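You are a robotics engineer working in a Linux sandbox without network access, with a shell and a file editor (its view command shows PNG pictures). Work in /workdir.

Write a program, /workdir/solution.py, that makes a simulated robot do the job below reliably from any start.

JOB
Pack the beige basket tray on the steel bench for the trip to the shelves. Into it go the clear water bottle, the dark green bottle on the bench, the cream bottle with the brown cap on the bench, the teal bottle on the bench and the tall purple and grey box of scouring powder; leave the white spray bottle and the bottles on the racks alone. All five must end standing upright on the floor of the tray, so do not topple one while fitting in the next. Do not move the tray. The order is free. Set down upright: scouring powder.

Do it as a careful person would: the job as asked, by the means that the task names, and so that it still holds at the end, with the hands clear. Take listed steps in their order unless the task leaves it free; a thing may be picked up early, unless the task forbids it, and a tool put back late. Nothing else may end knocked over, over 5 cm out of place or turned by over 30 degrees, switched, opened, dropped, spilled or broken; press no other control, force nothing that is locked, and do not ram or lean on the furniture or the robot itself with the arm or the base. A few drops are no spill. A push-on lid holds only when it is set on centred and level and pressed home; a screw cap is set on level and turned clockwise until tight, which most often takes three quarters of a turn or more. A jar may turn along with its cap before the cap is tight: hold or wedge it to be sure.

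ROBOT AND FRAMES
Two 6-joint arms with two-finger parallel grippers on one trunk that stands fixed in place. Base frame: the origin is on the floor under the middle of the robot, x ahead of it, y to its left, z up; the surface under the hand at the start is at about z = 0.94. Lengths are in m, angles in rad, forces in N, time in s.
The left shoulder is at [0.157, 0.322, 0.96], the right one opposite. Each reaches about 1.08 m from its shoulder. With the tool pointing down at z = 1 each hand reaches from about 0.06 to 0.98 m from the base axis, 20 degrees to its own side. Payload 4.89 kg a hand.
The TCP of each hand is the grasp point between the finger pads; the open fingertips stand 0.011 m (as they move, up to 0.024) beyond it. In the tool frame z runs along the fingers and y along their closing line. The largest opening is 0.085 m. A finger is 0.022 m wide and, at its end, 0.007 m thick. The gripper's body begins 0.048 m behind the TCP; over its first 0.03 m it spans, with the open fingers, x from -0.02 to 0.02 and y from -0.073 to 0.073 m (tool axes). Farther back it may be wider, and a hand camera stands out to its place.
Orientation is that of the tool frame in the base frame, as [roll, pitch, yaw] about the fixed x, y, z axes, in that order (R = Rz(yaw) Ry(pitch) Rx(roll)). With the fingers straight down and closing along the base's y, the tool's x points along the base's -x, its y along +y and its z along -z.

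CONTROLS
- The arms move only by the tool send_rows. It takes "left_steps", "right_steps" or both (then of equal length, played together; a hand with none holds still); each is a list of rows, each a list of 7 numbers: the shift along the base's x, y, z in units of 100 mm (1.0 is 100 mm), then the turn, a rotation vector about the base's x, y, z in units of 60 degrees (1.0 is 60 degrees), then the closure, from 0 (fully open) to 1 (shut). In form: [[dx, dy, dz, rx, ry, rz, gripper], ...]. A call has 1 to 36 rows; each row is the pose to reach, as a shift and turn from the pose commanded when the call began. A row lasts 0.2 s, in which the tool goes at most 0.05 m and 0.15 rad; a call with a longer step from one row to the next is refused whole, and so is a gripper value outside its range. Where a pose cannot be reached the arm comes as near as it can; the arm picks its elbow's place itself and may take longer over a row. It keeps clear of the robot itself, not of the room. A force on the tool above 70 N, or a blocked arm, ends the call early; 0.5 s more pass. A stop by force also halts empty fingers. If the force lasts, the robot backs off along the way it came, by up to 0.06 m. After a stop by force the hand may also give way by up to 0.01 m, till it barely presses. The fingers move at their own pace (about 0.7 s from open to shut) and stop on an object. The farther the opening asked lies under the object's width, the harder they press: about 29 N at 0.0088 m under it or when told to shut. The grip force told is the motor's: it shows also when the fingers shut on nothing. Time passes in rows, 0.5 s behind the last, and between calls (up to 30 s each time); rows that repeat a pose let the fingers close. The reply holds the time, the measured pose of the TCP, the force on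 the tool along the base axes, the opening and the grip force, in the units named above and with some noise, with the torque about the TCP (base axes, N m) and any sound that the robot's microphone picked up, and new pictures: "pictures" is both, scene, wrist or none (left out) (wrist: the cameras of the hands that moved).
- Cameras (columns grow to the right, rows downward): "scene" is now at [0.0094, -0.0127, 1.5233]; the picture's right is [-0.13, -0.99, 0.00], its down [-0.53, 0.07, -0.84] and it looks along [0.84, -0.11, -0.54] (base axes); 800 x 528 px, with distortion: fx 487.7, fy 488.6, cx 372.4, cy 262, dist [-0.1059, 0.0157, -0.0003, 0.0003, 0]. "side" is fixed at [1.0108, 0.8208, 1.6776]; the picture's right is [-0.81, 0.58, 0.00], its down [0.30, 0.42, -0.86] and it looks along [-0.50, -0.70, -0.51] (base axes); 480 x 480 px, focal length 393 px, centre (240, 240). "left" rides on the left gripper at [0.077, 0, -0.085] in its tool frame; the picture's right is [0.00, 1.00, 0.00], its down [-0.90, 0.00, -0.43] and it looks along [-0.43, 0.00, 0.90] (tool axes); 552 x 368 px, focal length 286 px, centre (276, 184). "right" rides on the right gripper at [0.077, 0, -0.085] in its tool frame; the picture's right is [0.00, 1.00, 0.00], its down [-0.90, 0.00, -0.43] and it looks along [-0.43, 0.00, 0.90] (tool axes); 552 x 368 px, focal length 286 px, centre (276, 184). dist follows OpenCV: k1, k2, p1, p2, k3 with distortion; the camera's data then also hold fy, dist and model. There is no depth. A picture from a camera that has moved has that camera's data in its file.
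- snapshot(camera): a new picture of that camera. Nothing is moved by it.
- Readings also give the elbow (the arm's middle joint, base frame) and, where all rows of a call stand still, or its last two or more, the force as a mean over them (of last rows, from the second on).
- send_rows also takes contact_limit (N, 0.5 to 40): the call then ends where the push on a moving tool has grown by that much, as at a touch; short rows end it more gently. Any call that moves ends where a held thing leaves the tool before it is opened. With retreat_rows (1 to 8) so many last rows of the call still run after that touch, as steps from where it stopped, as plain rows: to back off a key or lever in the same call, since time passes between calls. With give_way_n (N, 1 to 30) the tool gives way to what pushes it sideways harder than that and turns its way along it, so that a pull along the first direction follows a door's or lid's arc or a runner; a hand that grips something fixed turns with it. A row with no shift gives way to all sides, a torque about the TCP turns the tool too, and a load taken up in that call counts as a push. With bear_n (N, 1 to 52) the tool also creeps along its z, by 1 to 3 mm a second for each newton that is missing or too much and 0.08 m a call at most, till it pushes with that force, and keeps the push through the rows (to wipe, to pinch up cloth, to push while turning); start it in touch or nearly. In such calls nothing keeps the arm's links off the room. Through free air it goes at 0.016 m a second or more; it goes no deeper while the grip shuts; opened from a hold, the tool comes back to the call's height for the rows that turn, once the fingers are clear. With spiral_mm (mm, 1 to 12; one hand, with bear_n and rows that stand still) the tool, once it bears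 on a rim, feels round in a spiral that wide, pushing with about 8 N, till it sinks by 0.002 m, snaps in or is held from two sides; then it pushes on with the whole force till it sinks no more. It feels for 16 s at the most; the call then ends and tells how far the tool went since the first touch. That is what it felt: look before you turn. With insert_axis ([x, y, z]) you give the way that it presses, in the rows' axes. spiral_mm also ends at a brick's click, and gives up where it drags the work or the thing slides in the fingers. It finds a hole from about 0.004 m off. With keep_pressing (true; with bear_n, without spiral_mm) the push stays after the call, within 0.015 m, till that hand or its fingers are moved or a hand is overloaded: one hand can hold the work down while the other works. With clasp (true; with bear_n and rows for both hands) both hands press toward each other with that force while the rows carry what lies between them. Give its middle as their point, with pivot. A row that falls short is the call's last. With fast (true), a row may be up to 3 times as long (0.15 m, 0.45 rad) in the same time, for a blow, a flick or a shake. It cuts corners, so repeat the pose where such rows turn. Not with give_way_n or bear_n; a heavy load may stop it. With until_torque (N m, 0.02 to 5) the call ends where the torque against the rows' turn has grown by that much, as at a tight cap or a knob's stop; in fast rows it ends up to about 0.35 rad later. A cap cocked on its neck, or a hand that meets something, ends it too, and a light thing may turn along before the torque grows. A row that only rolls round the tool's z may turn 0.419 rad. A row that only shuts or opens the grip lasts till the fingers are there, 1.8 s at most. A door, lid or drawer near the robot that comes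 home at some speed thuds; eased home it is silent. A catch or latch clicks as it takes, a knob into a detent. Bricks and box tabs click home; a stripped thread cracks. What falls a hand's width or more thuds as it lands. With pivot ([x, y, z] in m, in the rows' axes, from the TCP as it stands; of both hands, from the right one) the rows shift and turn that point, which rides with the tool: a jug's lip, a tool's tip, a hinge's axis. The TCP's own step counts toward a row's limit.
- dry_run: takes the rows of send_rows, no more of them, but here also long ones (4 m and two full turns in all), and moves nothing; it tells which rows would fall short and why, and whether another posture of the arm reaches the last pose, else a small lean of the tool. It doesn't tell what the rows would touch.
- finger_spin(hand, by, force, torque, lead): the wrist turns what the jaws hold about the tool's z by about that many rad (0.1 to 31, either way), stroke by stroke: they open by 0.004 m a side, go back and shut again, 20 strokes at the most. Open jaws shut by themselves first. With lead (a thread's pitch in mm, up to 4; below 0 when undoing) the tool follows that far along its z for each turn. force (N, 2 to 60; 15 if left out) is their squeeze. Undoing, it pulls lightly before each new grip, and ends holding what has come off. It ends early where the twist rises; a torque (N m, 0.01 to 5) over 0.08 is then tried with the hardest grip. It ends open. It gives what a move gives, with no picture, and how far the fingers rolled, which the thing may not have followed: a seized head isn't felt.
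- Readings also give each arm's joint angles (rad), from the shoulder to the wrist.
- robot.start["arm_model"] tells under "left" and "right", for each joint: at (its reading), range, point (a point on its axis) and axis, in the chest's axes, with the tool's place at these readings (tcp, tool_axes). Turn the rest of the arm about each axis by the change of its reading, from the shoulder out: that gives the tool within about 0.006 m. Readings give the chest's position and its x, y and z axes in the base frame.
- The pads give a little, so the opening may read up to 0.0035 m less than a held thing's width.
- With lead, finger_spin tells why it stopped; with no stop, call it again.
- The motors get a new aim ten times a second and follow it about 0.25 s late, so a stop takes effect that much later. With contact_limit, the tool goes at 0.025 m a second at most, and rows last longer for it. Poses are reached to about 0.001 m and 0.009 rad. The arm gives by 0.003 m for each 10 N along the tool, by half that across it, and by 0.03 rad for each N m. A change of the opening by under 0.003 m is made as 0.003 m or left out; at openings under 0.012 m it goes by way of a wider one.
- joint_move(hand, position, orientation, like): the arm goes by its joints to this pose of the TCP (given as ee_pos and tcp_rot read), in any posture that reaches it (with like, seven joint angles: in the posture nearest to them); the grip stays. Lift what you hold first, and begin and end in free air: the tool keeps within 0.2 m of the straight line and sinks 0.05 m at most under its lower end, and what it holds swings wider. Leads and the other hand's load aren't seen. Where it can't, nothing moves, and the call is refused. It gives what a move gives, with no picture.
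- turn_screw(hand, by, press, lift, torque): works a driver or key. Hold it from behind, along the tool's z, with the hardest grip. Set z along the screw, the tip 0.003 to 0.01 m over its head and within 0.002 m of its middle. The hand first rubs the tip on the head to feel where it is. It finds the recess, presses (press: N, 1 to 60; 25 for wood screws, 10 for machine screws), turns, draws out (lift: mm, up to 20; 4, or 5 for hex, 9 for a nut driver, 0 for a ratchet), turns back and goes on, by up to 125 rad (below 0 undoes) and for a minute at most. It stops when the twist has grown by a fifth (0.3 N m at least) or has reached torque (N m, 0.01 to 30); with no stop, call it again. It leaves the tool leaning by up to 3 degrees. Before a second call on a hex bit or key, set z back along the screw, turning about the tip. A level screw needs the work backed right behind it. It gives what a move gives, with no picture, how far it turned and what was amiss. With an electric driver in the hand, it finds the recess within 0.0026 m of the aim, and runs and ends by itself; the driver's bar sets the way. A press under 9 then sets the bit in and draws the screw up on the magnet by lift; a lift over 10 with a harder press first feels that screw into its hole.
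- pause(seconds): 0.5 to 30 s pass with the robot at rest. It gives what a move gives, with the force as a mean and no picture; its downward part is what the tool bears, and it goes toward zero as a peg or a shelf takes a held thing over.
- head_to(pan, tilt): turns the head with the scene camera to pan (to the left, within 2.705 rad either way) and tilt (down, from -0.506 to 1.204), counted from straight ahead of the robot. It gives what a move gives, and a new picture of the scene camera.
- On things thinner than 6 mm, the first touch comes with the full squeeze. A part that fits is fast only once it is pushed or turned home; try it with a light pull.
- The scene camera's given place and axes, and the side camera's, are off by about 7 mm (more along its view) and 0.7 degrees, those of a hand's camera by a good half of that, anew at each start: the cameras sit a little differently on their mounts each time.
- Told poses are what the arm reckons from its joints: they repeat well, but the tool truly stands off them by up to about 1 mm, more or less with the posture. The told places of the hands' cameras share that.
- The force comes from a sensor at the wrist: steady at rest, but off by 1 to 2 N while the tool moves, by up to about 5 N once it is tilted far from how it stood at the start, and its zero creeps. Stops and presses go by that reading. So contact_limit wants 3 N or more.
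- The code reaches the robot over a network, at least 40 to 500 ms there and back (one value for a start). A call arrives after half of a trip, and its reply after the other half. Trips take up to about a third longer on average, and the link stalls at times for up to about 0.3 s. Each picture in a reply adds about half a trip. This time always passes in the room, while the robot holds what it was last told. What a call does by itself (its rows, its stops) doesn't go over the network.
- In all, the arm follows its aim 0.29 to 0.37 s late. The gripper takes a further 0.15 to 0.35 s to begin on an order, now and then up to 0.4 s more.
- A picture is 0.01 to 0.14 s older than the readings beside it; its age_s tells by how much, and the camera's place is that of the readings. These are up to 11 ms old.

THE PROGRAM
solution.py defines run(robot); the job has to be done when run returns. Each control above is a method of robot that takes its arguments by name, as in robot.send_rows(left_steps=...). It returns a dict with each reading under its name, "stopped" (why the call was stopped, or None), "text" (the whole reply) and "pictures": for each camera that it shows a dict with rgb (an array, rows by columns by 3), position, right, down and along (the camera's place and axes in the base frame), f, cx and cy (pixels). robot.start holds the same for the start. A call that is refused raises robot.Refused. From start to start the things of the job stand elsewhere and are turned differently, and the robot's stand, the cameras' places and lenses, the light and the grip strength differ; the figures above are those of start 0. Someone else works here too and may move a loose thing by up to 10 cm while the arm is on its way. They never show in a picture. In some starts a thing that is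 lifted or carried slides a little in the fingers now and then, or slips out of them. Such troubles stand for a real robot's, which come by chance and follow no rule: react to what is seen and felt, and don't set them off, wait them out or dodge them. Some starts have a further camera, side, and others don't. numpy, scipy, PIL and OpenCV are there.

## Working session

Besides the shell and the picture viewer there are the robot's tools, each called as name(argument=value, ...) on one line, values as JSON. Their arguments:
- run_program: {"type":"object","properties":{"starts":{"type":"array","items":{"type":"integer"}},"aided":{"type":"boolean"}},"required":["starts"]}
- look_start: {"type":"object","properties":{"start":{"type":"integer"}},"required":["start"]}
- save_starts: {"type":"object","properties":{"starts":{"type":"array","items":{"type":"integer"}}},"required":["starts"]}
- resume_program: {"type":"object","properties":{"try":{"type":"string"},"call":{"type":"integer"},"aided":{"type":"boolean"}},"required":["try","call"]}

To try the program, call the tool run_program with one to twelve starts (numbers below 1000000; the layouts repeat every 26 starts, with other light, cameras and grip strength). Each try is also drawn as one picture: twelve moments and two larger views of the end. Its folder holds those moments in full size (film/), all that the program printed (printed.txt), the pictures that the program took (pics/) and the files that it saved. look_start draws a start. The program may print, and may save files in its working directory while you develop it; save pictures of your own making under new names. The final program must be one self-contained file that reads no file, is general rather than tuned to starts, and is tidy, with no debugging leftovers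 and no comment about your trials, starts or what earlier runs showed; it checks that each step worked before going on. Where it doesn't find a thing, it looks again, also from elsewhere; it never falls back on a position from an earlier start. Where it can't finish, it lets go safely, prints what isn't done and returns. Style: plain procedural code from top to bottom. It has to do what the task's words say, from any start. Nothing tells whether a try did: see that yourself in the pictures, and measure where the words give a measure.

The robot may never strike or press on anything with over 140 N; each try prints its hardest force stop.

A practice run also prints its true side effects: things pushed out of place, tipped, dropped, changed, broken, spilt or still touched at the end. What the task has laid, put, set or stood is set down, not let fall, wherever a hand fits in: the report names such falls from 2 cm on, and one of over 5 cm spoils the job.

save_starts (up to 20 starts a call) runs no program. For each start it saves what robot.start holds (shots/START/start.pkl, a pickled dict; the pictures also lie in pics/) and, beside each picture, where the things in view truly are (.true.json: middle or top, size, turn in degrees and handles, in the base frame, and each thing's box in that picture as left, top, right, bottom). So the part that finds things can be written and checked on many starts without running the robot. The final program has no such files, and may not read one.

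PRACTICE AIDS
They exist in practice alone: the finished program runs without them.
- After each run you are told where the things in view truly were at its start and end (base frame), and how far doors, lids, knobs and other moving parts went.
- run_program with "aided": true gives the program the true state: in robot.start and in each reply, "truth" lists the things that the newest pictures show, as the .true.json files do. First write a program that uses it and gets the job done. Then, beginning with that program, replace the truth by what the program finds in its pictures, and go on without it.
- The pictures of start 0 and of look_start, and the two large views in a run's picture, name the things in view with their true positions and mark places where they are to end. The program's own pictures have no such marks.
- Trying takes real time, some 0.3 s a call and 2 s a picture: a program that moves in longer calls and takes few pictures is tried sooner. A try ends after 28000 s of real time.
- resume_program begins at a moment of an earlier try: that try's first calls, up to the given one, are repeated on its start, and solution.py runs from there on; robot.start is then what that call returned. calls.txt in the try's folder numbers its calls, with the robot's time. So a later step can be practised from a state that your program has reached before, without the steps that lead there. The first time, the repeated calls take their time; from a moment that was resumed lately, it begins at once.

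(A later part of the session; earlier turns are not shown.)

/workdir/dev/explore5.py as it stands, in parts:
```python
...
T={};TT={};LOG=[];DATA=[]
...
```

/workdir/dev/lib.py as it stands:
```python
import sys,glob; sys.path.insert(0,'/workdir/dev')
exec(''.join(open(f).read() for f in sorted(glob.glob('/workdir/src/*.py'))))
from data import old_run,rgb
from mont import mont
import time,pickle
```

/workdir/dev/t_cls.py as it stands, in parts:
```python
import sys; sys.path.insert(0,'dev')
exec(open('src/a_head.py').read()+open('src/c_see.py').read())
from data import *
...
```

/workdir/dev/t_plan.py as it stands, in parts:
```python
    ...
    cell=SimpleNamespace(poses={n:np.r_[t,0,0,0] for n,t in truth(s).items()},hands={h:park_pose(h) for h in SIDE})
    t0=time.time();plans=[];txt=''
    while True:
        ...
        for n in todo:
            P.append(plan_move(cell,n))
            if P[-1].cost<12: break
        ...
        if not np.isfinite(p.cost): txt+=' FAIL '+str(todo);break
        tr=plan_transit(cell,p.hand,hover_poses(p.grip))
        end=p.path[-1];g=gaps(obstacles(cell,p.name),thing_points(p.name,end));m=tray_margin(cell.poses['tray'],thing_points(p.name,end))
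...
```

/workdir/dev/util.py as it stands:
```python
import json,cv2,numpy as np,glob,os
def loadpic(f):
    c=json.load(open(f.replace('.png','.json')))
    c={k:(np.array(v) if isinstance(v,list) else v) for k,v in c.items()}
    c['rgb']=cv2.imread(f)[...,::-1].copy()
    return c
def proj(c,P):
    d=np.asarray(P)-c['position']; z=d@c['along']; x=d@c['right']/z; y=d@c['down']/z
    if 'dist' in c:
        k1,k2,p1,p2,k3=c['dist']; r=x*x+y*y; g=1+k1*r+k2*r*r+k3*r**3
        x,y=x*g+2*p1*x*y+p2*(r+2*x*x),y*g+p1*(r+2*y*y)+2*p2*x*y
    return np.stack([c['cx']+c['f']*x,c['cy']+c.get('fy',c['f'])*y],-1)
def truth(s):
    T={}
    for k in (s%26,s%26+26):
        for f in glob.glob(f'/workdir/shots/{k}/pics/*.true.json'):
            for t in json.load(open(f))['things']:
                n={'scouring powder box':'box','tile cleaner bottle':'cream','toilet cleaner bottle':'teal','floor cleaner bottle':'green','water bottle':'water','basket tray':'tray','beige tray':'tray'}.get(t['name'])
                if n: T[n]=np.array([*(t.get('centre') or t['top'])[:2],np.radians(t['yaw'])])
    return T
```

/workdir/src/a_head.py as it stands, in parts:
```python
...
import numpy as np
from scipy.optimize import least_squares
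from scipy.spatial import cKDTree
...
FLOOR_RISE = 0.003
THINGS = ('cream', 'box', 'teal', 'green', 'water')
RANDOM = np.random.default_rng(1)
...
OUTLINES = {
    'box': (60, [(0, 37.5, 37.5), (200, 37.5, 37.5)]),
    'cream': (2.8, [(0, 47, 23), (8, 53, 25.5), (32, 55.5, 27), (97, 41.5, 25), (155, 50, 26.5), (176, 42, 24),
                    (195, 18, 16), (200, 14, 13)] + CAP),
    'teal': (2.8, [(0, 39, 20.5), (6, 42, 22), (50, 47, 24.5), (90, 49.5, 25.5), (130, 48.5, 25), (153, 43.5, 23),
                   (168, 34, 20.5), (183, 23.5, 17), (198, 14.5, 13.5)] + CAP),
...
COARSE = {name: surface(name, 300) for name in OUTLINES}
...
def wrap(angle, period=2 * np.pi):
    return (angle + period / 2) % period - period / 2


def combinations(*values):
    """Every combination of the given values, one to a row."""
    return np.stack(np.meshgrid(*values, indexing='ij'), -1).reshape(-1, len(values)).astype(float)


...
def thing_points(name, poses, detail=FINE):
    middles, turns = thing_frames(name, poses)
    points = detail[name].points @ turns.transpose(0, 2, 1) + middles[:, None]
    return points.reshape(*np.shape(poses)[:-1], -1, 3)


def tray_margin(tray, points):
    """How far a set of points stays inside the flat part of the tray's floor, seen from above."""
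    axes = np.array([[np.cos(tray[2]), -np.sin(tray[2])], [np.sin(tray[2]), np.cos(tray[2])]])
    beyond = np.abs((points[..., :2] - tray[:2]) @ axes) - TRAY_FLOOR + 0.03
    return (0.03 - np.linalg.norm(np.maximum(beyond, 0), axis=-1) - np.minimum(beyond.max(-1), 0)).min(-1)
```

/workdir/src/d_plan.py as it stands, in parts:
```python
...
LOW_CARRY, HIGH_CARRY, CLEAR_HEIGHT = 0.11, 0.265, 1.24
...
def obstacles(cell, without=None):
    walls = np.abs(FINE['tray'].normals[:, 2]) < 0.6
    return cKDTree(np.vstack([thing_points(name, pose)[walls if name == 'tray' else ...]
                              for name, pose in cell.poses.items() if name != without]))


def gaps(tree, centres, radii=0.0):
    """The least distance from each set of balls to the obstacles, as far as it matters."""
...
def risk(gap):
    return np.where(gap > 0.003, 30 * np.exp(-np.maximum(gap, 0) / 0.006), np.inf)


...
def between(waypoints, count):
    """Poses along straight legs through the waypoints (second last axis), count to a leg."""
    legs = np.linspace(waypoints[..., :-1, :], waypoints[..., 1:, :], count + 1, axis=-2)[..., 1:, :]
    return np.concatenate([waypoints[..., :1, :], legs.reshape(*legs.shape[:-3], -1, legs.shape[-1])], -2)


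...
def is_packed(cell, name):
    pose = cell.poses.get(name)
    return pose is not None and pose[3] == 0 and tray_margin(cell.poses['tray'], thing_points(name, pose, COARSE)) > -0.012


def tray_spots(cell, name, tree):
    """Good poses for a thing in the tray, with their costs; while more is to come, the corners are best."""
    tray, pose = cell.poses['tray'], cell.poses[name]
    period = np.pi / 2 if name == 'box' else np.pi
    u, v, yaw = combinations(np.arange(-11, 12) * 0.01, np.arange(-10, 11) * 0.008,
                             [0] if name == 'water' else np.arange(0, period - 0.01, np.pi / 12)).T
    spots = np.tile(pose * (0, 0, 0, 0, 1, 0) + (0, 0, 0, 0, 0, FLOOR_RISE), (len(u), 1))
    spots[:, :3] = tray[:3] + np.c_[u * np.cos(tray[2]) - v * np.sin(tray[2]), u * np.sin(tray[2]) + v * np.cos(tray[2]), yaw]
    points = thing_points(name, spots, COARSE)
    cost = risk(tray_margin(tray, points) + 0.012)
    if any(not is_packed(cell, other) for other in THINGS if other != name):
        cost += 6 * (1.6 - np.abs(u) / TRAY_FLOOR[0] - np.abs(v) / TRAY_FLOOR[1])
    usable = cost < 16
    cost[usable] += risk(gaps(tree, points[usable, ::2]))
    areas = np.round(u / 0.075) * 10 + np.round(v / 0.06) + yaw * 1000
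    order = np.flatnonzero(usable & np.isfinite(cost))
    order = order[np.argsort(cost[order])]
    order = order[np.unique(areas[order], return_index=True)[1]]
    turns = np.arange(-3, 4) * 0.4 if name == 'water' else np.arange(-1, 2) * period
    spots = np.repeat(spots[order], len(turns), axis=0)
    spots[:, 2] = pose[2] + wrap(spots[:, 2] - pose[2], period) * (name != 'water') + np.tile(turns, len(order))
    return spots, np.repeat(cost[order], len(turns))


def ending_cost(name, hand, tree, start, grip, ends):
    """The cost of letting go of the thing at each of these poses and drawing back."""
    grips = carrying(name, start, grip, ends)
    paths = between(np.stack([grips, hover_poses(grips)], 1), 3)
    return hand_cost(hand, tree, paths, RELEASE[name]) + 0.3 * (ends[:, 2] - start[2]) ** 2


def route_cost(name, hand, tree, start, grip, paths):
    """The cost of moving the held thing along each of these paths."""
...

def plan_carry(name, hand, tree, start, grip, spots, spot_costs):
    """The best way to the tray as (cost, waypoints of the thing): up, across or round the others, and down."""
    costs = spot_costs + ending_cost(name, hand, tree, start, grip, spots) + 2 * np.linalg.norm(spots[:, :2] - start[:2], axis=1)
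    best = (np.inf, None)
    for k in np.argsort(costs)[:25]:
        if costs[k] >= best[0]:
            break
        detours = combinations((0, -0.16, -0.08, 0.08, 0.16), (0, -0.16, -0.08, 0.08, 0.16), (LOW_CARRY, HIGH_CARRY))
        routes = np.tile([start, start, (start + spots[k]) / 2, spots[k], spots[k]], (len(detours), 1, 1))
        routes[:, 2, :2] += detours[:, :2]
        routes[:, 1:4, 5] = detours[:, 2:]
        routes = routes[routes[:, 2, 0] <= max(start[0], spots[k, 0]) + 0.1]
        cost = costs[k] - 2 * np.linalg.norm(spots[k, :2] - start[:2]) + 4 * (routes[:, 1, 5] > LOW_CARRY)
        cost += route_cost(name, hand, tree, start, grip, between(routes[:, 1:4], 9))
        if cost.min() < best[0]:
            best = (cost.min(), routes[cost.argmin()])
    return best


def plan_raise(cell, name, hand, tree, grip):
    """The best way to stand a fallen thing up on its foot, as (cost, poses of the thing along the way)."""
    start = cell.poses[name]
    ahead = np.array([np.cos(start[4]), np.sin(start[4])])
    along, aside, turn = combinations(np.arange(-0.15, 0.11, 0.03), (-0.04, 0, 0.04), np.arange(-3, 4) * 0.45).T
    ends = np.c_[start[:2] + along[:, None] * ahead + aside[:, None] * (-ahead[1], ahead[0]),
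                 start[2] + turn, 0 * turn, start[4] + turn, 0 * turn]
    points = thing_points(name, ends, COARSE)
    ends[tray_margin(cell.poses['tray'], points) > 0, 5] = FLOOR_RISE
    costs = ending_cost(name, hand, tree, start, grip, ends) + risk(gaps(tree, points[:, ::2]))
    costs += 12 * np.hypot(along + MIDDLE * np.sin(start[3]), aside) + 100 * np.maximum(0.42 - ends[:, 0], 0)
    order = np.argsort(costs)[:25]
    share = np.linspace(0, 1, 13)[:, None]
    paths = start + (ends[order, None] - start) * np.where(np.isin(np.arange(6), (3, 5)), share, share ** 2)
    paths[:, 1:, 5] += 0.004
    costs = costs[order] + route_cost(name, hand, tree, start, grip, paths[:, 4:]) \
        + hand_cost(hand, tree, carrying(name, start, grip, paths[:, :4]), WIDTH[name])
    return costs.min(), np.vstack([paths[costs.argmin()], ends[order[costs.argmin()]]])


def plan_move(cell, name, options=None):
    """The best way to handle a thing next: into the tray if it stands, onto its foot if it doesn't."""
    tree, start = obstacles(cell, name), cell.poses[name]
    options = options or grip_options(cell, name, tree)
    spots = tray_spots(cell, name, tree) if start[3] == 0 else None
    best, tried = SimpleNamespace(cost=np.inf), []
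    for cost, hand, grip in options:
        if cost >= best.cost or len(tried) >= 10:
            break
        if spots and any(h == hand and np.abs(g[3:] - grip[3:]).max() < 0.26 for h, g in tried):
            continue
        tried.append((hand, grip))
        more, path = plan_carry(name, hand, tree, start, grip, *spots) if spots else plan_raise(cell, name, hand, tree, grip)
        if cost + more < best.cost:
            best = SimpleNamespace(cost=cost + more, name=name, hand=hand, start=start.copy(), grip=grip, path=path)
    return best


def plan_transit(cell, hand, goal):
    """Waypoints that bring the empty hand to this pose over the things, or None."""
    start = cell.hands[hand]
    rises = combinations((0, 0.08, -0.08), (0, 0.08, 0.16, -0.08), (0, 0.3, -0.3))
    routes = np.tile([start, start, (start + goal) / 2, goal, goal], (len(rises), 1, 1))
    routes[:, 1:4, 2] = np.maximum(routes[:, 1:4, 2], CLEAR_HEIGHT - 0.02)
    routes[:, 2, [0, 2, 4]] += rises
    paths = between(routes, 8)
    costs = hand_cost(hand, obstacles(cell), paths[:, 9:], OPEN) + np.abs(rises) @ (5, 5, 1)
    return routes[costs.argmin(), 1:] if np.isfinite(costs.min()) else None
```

View /workdir/dev/m.png

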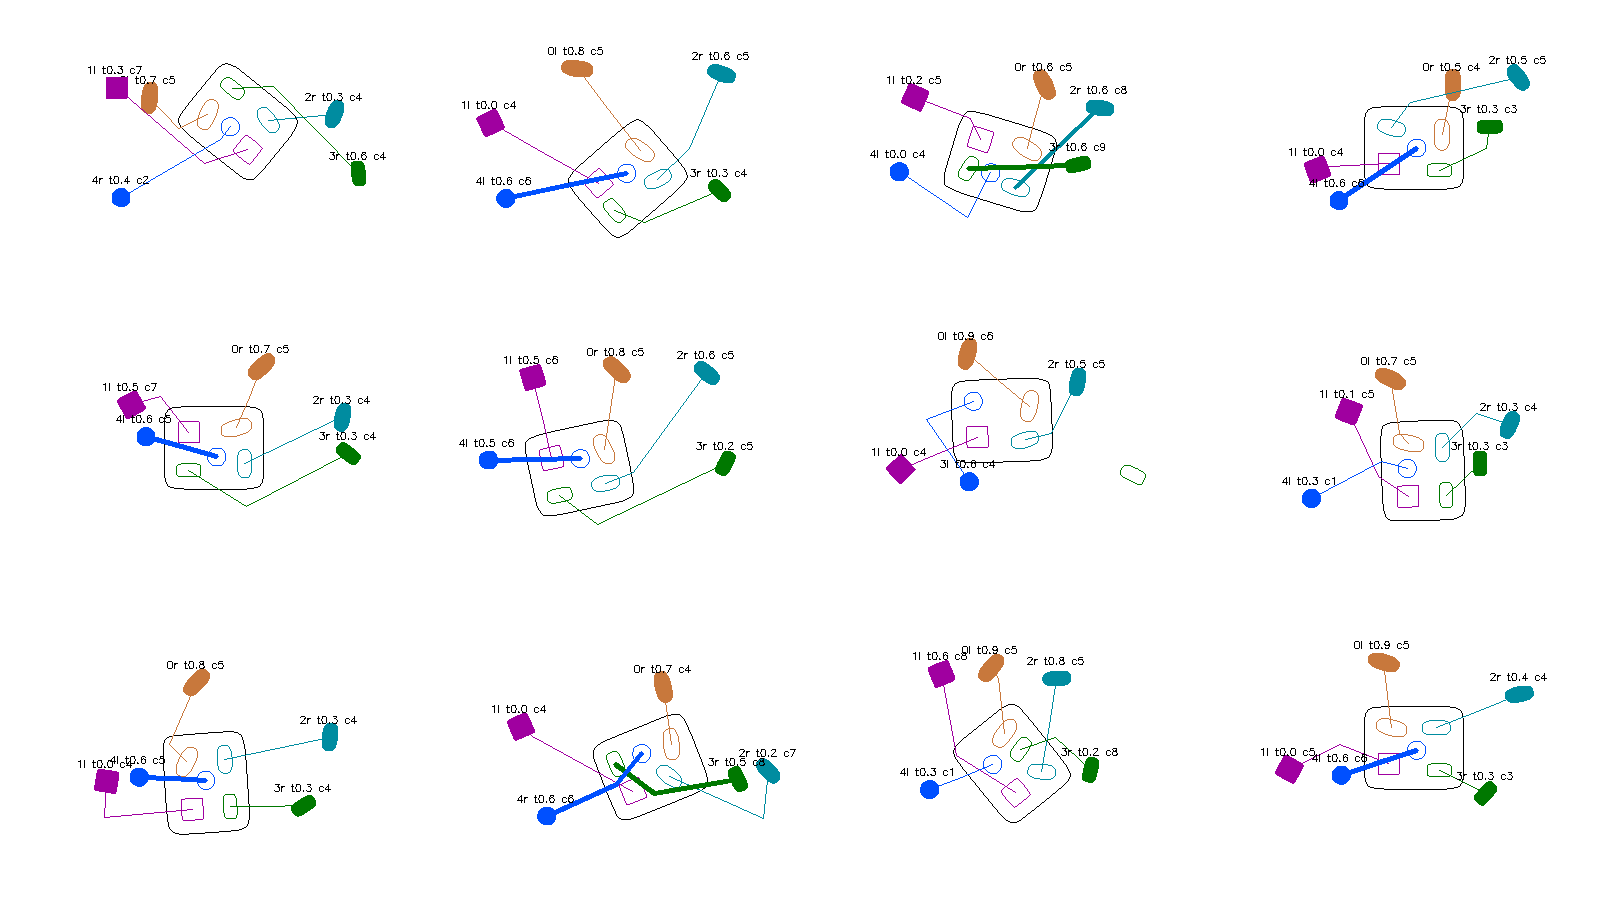

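```bash
cd /workdir; python3 - <<'E'
s=open('src/d_plan.py').read()
a=s.index('def tray_spots'); b=s.index('def ending_cost')
s=s[:a]+'''def footprint(name):
    """Four discs (centres, radius) that cover a thing seen from above."""
    if name == 'box':
        return combinations((-0.021, 0.021), (-0.021, 0.021)), 0.022
    length, width = np.max(OUTLINES[name][1], axis=0)[1:] / 1000
    return np.linspace((width - length, 0), (length - width, 0), 4), width + 0.001


def tray_layouts(cell):
    """Arrangements of all that isn't packed yet, as (cost, {name: pose}), the best first.

    Each thing gets room all round and a free way in from where it stands."""
    tray = cell.poses['tray']
    names = [name for name in THINGS if name in cell.poses and (is_packed(cell, name) or cell.poses[name][3] == 0)]
    free = np.array([not is_packed(cell, name) for name in names])
    now = np.array([cell.poses[name][:3] for name in names])
    centres, radii = map(np.array, zip(*map(footprint, names)))
    periods = np.array([np.pi / 2 if name == 'box' else np.pi for name in names])
    others = ~np.eye(len(names), dtype=bool)[:, None, :, None]

    def cost(values):
        spots = now.copy()
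        spots[free] = values.reshape(-1, 3) * (0.02, 0.02, 0.5)
        cos, sin = np.cos(spots[:, 2:]), np.sin(spots[:, 2:])
        discs = spots[:, None, :2] + centres * cos[..., None] + centres[..., ::-1] * (-1, 1) * sin[..., None]
        way = now[:, :2] - spots[:, :2]
        length = np.linalg.norm(way, axis=1)
        total = 2 * length.sum() + 0.2 * (np.sin((spots[:, 2] - now[:, 2]) * np.pi / periods) ** 2).sum()
        for back, weight in ((0, 3), (0.04, 1), (0.08, 1), (0.12, 1)):
            coming = discs + (way * (back / (length + 1e-6))[:, None])[:, None]
            gap = np.linalg.norm(coming[:, :, None, None] - discs, axis=-1) - radii[:, None, None, None] - radii[:, None]
            total += weight * (np.logaddexp(0, (0.016 - gap) / 0.007) * others)[free].sum() / 2
        margin = tray_margin(tray, discs[:, :, None]) - radii[:, None]
        return total + 3 * np.logaddexp(0, (0.004 - margin[free]) / 0.003).sum()

    layouts = []
    bearings = np.arctan2(*(now[free, :2] - tray[:2]).T[::-1])
    for scatter in np.linspace(0, 1.5, 10):
        angles = bearings + scatter * RANDOM.standard_normal(len(bearings))
        first = np.c_[tray[0] + 0.08 * np.cos(angles), tray[1] + 0.08 * np.sin(angles), angles]
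        result = minimize(cost, (first / (0.02, 0.02, 0.5)).ravel(), method='L-BFGS-B', options={'maxiter': 40})
        spots = result.x.reshape(-1, 3) * (0.02, 0.02, 0.5)
        layouts.append((result.fun, dict(zip(np.array(names)[free], spots))))
    return sorted(layouts, key=lambda layout: layout[0])


def tray_spots(cell, name, tree, layouts):
    """The poses that these layouts give a thing, turned every way that keeps its outline, with their costs."""
    pose, spots, costs = cell.poses[name], [], []
    period = {'box': np.pi / 2, 'water': 0.4}.get(name, np.pi)
    for cost, layout in layouts:
        x, y, yaw = layout[name]
        if all(np.hypot(x - spot[0], y - spot[1]) > 0.015 for spot in spots):
            for turn in wrap(yaw - pose[2], period) + period * np.arange(-3, 4):
                spots.append((x, y, pose[2] + turn, 0, pose[4], FLOOR_RISE))
                costs.append(cost - layouts[0][0])
    points = thing_points(name, np.array(spots), COARSE)
    return np.array(spots), costs + risk(gaps(tree, points)) + risk(tray_margin(cell.poses['tray'], points) + 0.012)


'''+s[b:]
a=s.index('def plan_carry'); b=s.index('def plan_raise')
s=s[:a]+'''def plan_carry(name, hand, tree, start, grip, spots, spot_costs):
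    """The best way to the tray as (cost, waypoints of the thing): up, across or round the others, and down."""
    costs = spot_costs + ending_cost(name, hand, tree, start, grip, spots)
    steps = np.arange(-3, 4) * 0.05
    detours = np.vstack([combinations(steps, steps, LOW_CARRY), combinations(steps[1::2], steps[1::2], HIGH_CARRY)])
    best = (np.inf, None)
    for k in np.argsort(costs)[:6]:
        if costs[k] + 1 >= best[0]:
            break
        routes = np.tile([start, start, (start + spots[k]) / 2, spots[k], spots[k]], (len(detours), 1, 1))
        routes[:, 2, :2] += detours[:, :2]
        routes[:, 1:4, 5] = detours[:, 2:]
        low, high = min(start[0], spots[k, 0], 0.45) - 0.001, max(start[0], spots[k, 0], 0.9)
        routes = routes[(routes[:, 2, 0] >= low) & (routes[:, 2, 0] <= high)]
        cost = costs[k] + 5 * (routes[:, 1, 5] > LOW_CARRY) + route_cost(name, hand, tree, start, grip, between(routes[:, 1:4], 9))
        if cost.min() < best[0]:
            best = (cost.min(), routes[cost.argmin()])
    return best


'''+s[b:]
s=s.replace("def plan_move(cell, name, options=None):","def plan_move(cell, name, layouts, options=None):").replace("tray_spots(cell, name, tree) if","tray_spots(cell, name, tree, layouts) if").replace("if cost >= best.cost or len(tried) >= 10:","if cost + 1.5 >= best.cost or len(tried) >= (8 if np.isfinite(best.cost) else 25):")
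open('src/d_plan.py','w').write(s)
s=open('src/a_head.py').read()
s=s.replace("import least_squares","import least_squares, minimize")
open('src/a_head.py','w').write(s)
s=open('dev/t_plan.py').read()
s=s.replace("        P=[]\n","        P=[];t1=time.time();L=tray_layouts(cell);txt+=f' L{L[0][0]:.0f}/{time.time()-t1:.0f}s'\n").replace("plan_move(cell,n)","plan_move(cell,n,L)")
open('dev/t_plan.py','w').write(s)
E
python3 dev/t_plan.py 0 1 2 3 4 5 6 7 8 9 10 11
```

```text
0 14s  L11/4s crL c3 g27 m11 | L9/3s teR c2 g34 m13 | L7/2s grR c2 g30 m15 | L5/1s waR c2 g33 m18 | L3/1s FAIL ['box']
1 10s  L10/2s crL c4 g30 m14 | L8/2s boL c1 g34 m21 | L6/1s teR c2 g32 m14 | L4/2s grR c3 g24 m9 | L2/1s waL c1 g31 m16 |
2 10s  L9/2s crR c2 g36 m19 | L6/2s boL c3 g30 m15 | L4/2s teR c2 g32 m11 | L2/1s grR c1 g27 m12 | L1/1s waL c1 g36 m21 |
3 10s  L13/2s crR c2 g26 m9 | L7/2s boL c1 g29 m16 | L6/2s teR c2 g32 m12 | L4/1s grR c1 g27 m12 | L2/1s waL c1 g29 m14 |
4 10s  L11/2s crR c2 g29 m13 | L6/2s boL c7 g30 m14 | L4/2s teR c2 g33 m15 | L3/1s grR c1 g33 m18 | L2/1s waL c1 g31 m16 |
5 8s  L11/2s crR c3 g29 m12 | L7/2s boL c5 g29 m14 | L5/1s teR c3 g33 m15 | L3/1s grR c1 g34 m20 | L2/1s waL c1 g30 m16 |
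6 9s  L10/2s crL c4 g28 m11 | L6/2s boL c6 g30 m16 | L3/2s teR c1 g33 m15 | L1/1s grR c1 g33 m19 | L1/0s waR c1 g36 m21 |
7 9s  L8/2s crL c3 g30 m14 | L7/2s boL c2 g29 m15 | L5/1s teR c2 g36 m17 | L3/1s grR c2 g24 m10 | L1/1s waL c1 g35 m20 |
8 12s  L6/2s crR c2 g31 m14 | L5/2s boL c4 g20 m18 | L4/1s teR c2 g35 m15 | L2/1s grR c1 g28 m15 | L1/1s waL c1 g32 m18 |
9 9s  L8/2s crR c2 g29 m13 | L5/1s boL c3 g31 m17 | L4/1s teR c2 g35 m18 | L2/1s grR c1 g31 m16 | L1/1s waR c1 g35 m20 |
10 9s  L8/2s crL c3 g25 m9 | L6/2s boL c5 g30 m16 | L4/2s teR c2 g35 m14 | L2/1s grR c1 g30 m16 | L1/0s waL c1 g36 m21 |
11 8s  L8/2s crL c4 g29 m13 | L5/1s boL c2 g31 m17 | L4/1s teR c2 g34 m16 | L2/1s grR c1 g33 m19 | L1/1s waL c1 g31 m17 |
```

View /workdir/dev/m.png

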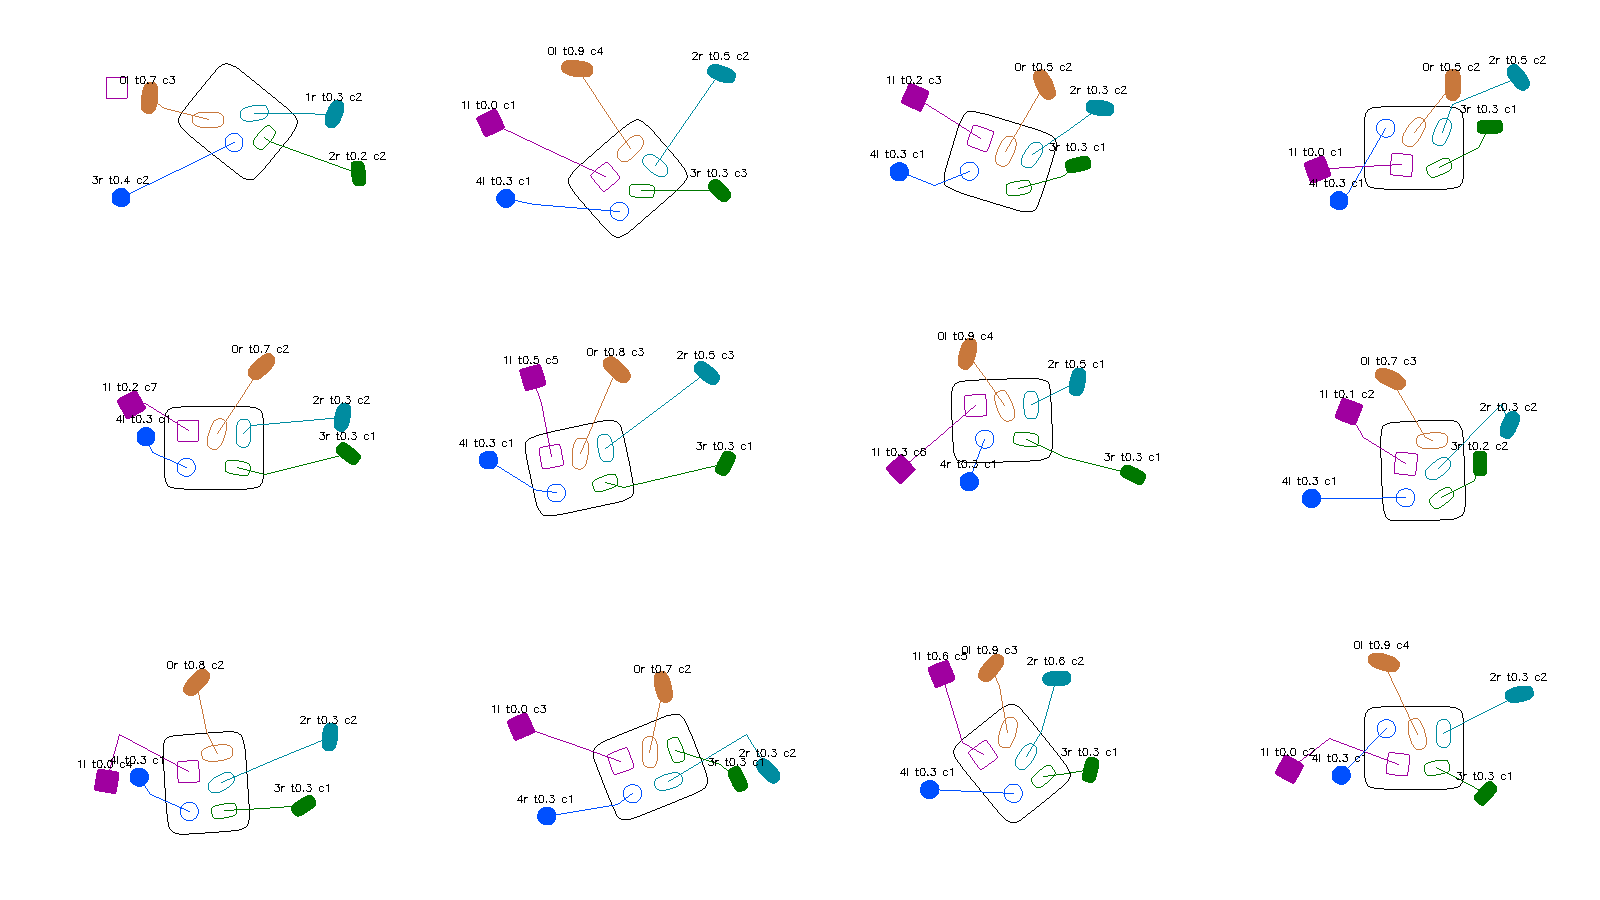

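```bash
cd /workdir; python3 - <<'E'
s=open('src/d_plan.py').read()
a=s.index('def tray_spots'); b=s.index('def ending_cost')
s=s[:a]+'''def tray_spots(cell, name, tree, spot):
    """The thing's poses at this spot, turned every way that keeps its outline, with their costs."""
    pose = cell.poses[name]
    period = {'box': np.pi / 2, 'water': 0.4}.get(name, np.pi)
    yaws = pose[2] + wrap(spot[2] - pose[2], period) + period * np.arange(-3, 4)
    spots = np.array([(spot[0], spot[1], yaw, 0, pose[4], FLOOR_RISE) for yaw in yaws])
    points = thing_points(name, spots, COARSE)
    return spots, risk(gaps(tree, points)) + risk(tray_margin(cell.poses['tray'], points) + 0.012)


'''+s[b:]
s=s.replace("def plan_move(cell, name, layouts, options=None):","def plan_move(cell, name, spot=None, options=None):").replace("tray_spots(cell, name, tree, layouts) if","tray_spots(cell, name, tree, spot) if").replace("for k in np.argsort(costs)[:6]:","for k in np.argsort(costs)[:2]:")
s=s.replace("def plan_transit",'''def plan_packing(cell):
    """The moves that pack all the standing things, in the best order and arrangement that is found."""
    best_cost, best_moves, tried = np.inf, [], []
    for total, layout in tray_layouts(cell):
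        places = np.array([spot[:2] for spot in layout.values()])
        if total + 3 * len(layout) >= best_cost or any(np.abs(places - other).max() < 0.02 for other in tried):
            continue
        tried.append(places)
        ahead, moves, left = SimpleNamespace(poses=dict(cell.poses)), [], list(layout)
        while left and total < best_cost:
            choices = []
            for name in left:
                choices.append(plan_move(ahead, name, layout[name]))
                if choices[-1].cost < 8:
                    break
            move = min(choices, key=lambda choice: choice.cost)
            if not np.isfinite(move.cost):
                break
            moves.append(move)
            left.remove(move.name)
            ahead.poses[move.name] = move.path[-1]
            total += move.cost
        if total + 200 * len(left) < best_cost:
            best_cost, best_moves = total + 200 * len(left), moves
    return best_moves


def plan_transit''')
open('src/d_plan.py','w').write(s)
s=open('dev/t_plan.py').read()
a=s.index("        P=[];"); b=s.index("        tr=plan_transit")
s=s[:a]+"""        P=plan_packing(cell)
        if not P: txt+=' FAIL '+str(todo);break
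        p=P[0]
"""+s[b:]
s=s.replace("    t0=time.time();","""    if s>=26:
        while True:
            n=RANDOM.choice(THINGS);old=cell.poses[n].copy();a=RANDOM.uniform(0,7);cell.poses[n][:3]+=[.1*np.cos(a),.1*np.sin(a),RANDOM.normal()]
            if gaps(obstacles(cell,n),thing_points(n,cell.poses[n]))>0.01 and 0.4<cell.poses[n][0]<1.02: break
            cell.poses[n]=old
    t0=time.time();""")
open('dev/t_plan.py','w').write(s)
E
(OMP_NUM_THREADS=1 python3 dev/t_plan.py $(seq 26 45) > /tmp/p2.txt &) ; OMP_NUM_THREADS=1 python3 dev/t_plan.py 0 $(seq 12 25); sleep 100; cat /tmp/p2.txt
```

```text
0 15s  crR c3 g30 m13 | boL c5 g20 m13 | teR c3 g35 m15 | grR c2 g32 m17 | waR c1 g37 m22 |
12 20s  crL c3 g30 m13 | boL c4 g32 m19 | teR c1 g34 m16 | grR c1 g29 m15 | waL c2 g31 m16 |
13 18s  crL c2 g30 m13 | boL c1 g29 m15 | teR c2 g33 m13 | grR c1 g29 m16 | waL c1 g30 m16 |
14 22s  crL c3 g27 m11 | boL c5 g16 m15 | teR c2 g29 m11 | grR c2 g25 m12 | waL c1 g30 m15 |
15 12s  crL c2 g31 m14 | boL c2 g31 m15 | teR c2 g34 m15 | grR c2 g34 m20 | waL c1 g35 m20 |
16 13s  crR c2 g30 m13 | boL c3 g26 m10 | teR c1 g36 m16 | grR c1 g32 m17 | waL c1 g35 m19 |
17 12s  crR c3 g30 m14 | boL c5 g31 m18 | teR c2 g33 m14 | grR c2 g30 m16 | waL c1 g32 m17 |
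18 12s  crR c2 g35 m18 | boL c2 g30 m15 | teR c3 g34 m16 | grR c1 g33 m18 | waL c1 g35 m20 |
19 12s  crR c2 g31 m15 | boL c1 g29 m16 | teR c1 g34 m13 | grR c2 g28 m13 | waL c1 g32 m18 |
20 11s  crR c2 g32 m15 | boL c1 g27 m12 | teR c1 g35 m14 | grR c2 g28 m15 | waL c1 g34 m20 |
21 14s  crR c2 g30 m14 | boL c3 g33 m18 | teR c2 g31 m14 | grR c2 g26 m12 | waL c1 g32 m17 |
22 15s  crL c5 g28 m11 | boL c5 g23 m15 | teR c1 g38 m17 | grR c2 g29 m15 | waL c1 g33 m18 |
23 13s  crR c2 g50 m48 | boL c5 g31 m16 | teR c2 g33 m13 | grR c2 g27 m12 | waL c1 g35 m20 |
24 14s  crR c3 g30 m13 | boL c2 g30 m15 | teR c3 g33 m15 | grR c1 g33 m19 | waL c1 g34 m18 |
25 13s  crL c5 g30 m13 | boL c2 g31 m16 | teR c2 g35 m18 | grR c2 g31 m17 | waL c1 g31 m17 |
26 21s  crR c3 g29 m12 | boL c3 g27 m18 | teR c4 g33 m13 | grR c2 g30 m16 | waR c2 g33 m18 |
27 18s  crL c4 g30 m14 | boL c2 g33 m21 | teR c3 g32 m14 | grR c2 g24 m9 | waL c1 g31 m16 |
28 22s  crR c2 g39 m23 | boL c3 g30 m15 | teR c2 g32 m11 | grR c1 g27 m12 | waL c1 g36 m21 |
29 16s  crR c2 g26 m9 | boL c1 g30 m17 | teR c2 g32 m12 | grR c1 g27 m12 | waL c1 g29 m14 |
30 11s  crR c2 g31 m14 | boL c4 g28 m13 | teR c1 g35 m16 | grR c1 g33 m18 | waL c1 g31 m16 |
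31 14s  crR c3 g29 m13 | boL c5 g29 m15 | teR c3 g33 m15 | grR c2 g32 m19 | waL c1 g31 m16 |
32 12s  crL c6 g30 m15 | boL c3 g28 m13 | teR c2 g33 m14 | grR c2 g27 m14 | waR c1 g32 m17 |
33 20s  crL c3 g31 m15 | boL c2 g30 m16 | teR c2 g34 m12 | grR c2 g28 m14 | waL c1 g34 m19 |
34 15s  crL c2 g32 m15 | boL c6 g30 m18 HI | teR c2 g37 m15 | grR c2 g27 m13 | waR c1 g35 m20 |
35 15s  crR c2 g30 m13 | boL c3 g31 m16 | teR c2 g36 m19 | grR c1 g31 m16 | waL c1 g34 m19 |
36 12s  crL c3 g25 m9 | boL c4 g30 m17 | teR c2 g35 m14 | grR c1 g30 m16 | waL c1 g36 m21 |
37 18s  crL c4 g31 m14 | boL c1 g33 m20 | teR c2 g34 m16 | grR c1 g34 m20 | waL c1 g32 m17 |
38 21s  crL c5 g30 m13 | boL c4 g32 m19 | teR c1 g34 m16 | grR c1 g29 m15 | waL c2 g31 m16 |
39 16s  crL c2 g30 m13 | boL c1 g29 m15 | teR c2 g33 m13 | grR c1 g29 m15 | waL c1 g31 m16 |
40 15s  crL c3 g26 m10 | boL c2 g30 m17 | teR c2 g26 m10 | grR c3 g23 m8 | waL c1 g30 m15 |
41 13s  crL c2 g31 m14 | boL c2 g31 m16 | teR c1 g37 m20 | grR c2 g30 m16 | waL c1 g35 m21 |
42 12s  crR c3 g28 m11 | boL c3 g26 m10 | teR c1 g34 m16 | grR c1 g27 m13 | waL c2 g34 m19 |
43 20s  boL c5 g28 m13 | crR c4 g40 m65 | teR c2 g36 m15 | grR c2 g25 m11 | waL c2 g29 m14 |
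44 12s  crR c1 g45 m29 | boL c2 g31 m16 | teR c3 g34 m16 | grR c1 g32 m18 | waL c1 g34 m20 |
45 12s  crR c2 g31 m15 | boL c1 g29 m17 | teR c2 g33 m12 | grR c2 g28 m13 | waL c1 g32 m18 |
```

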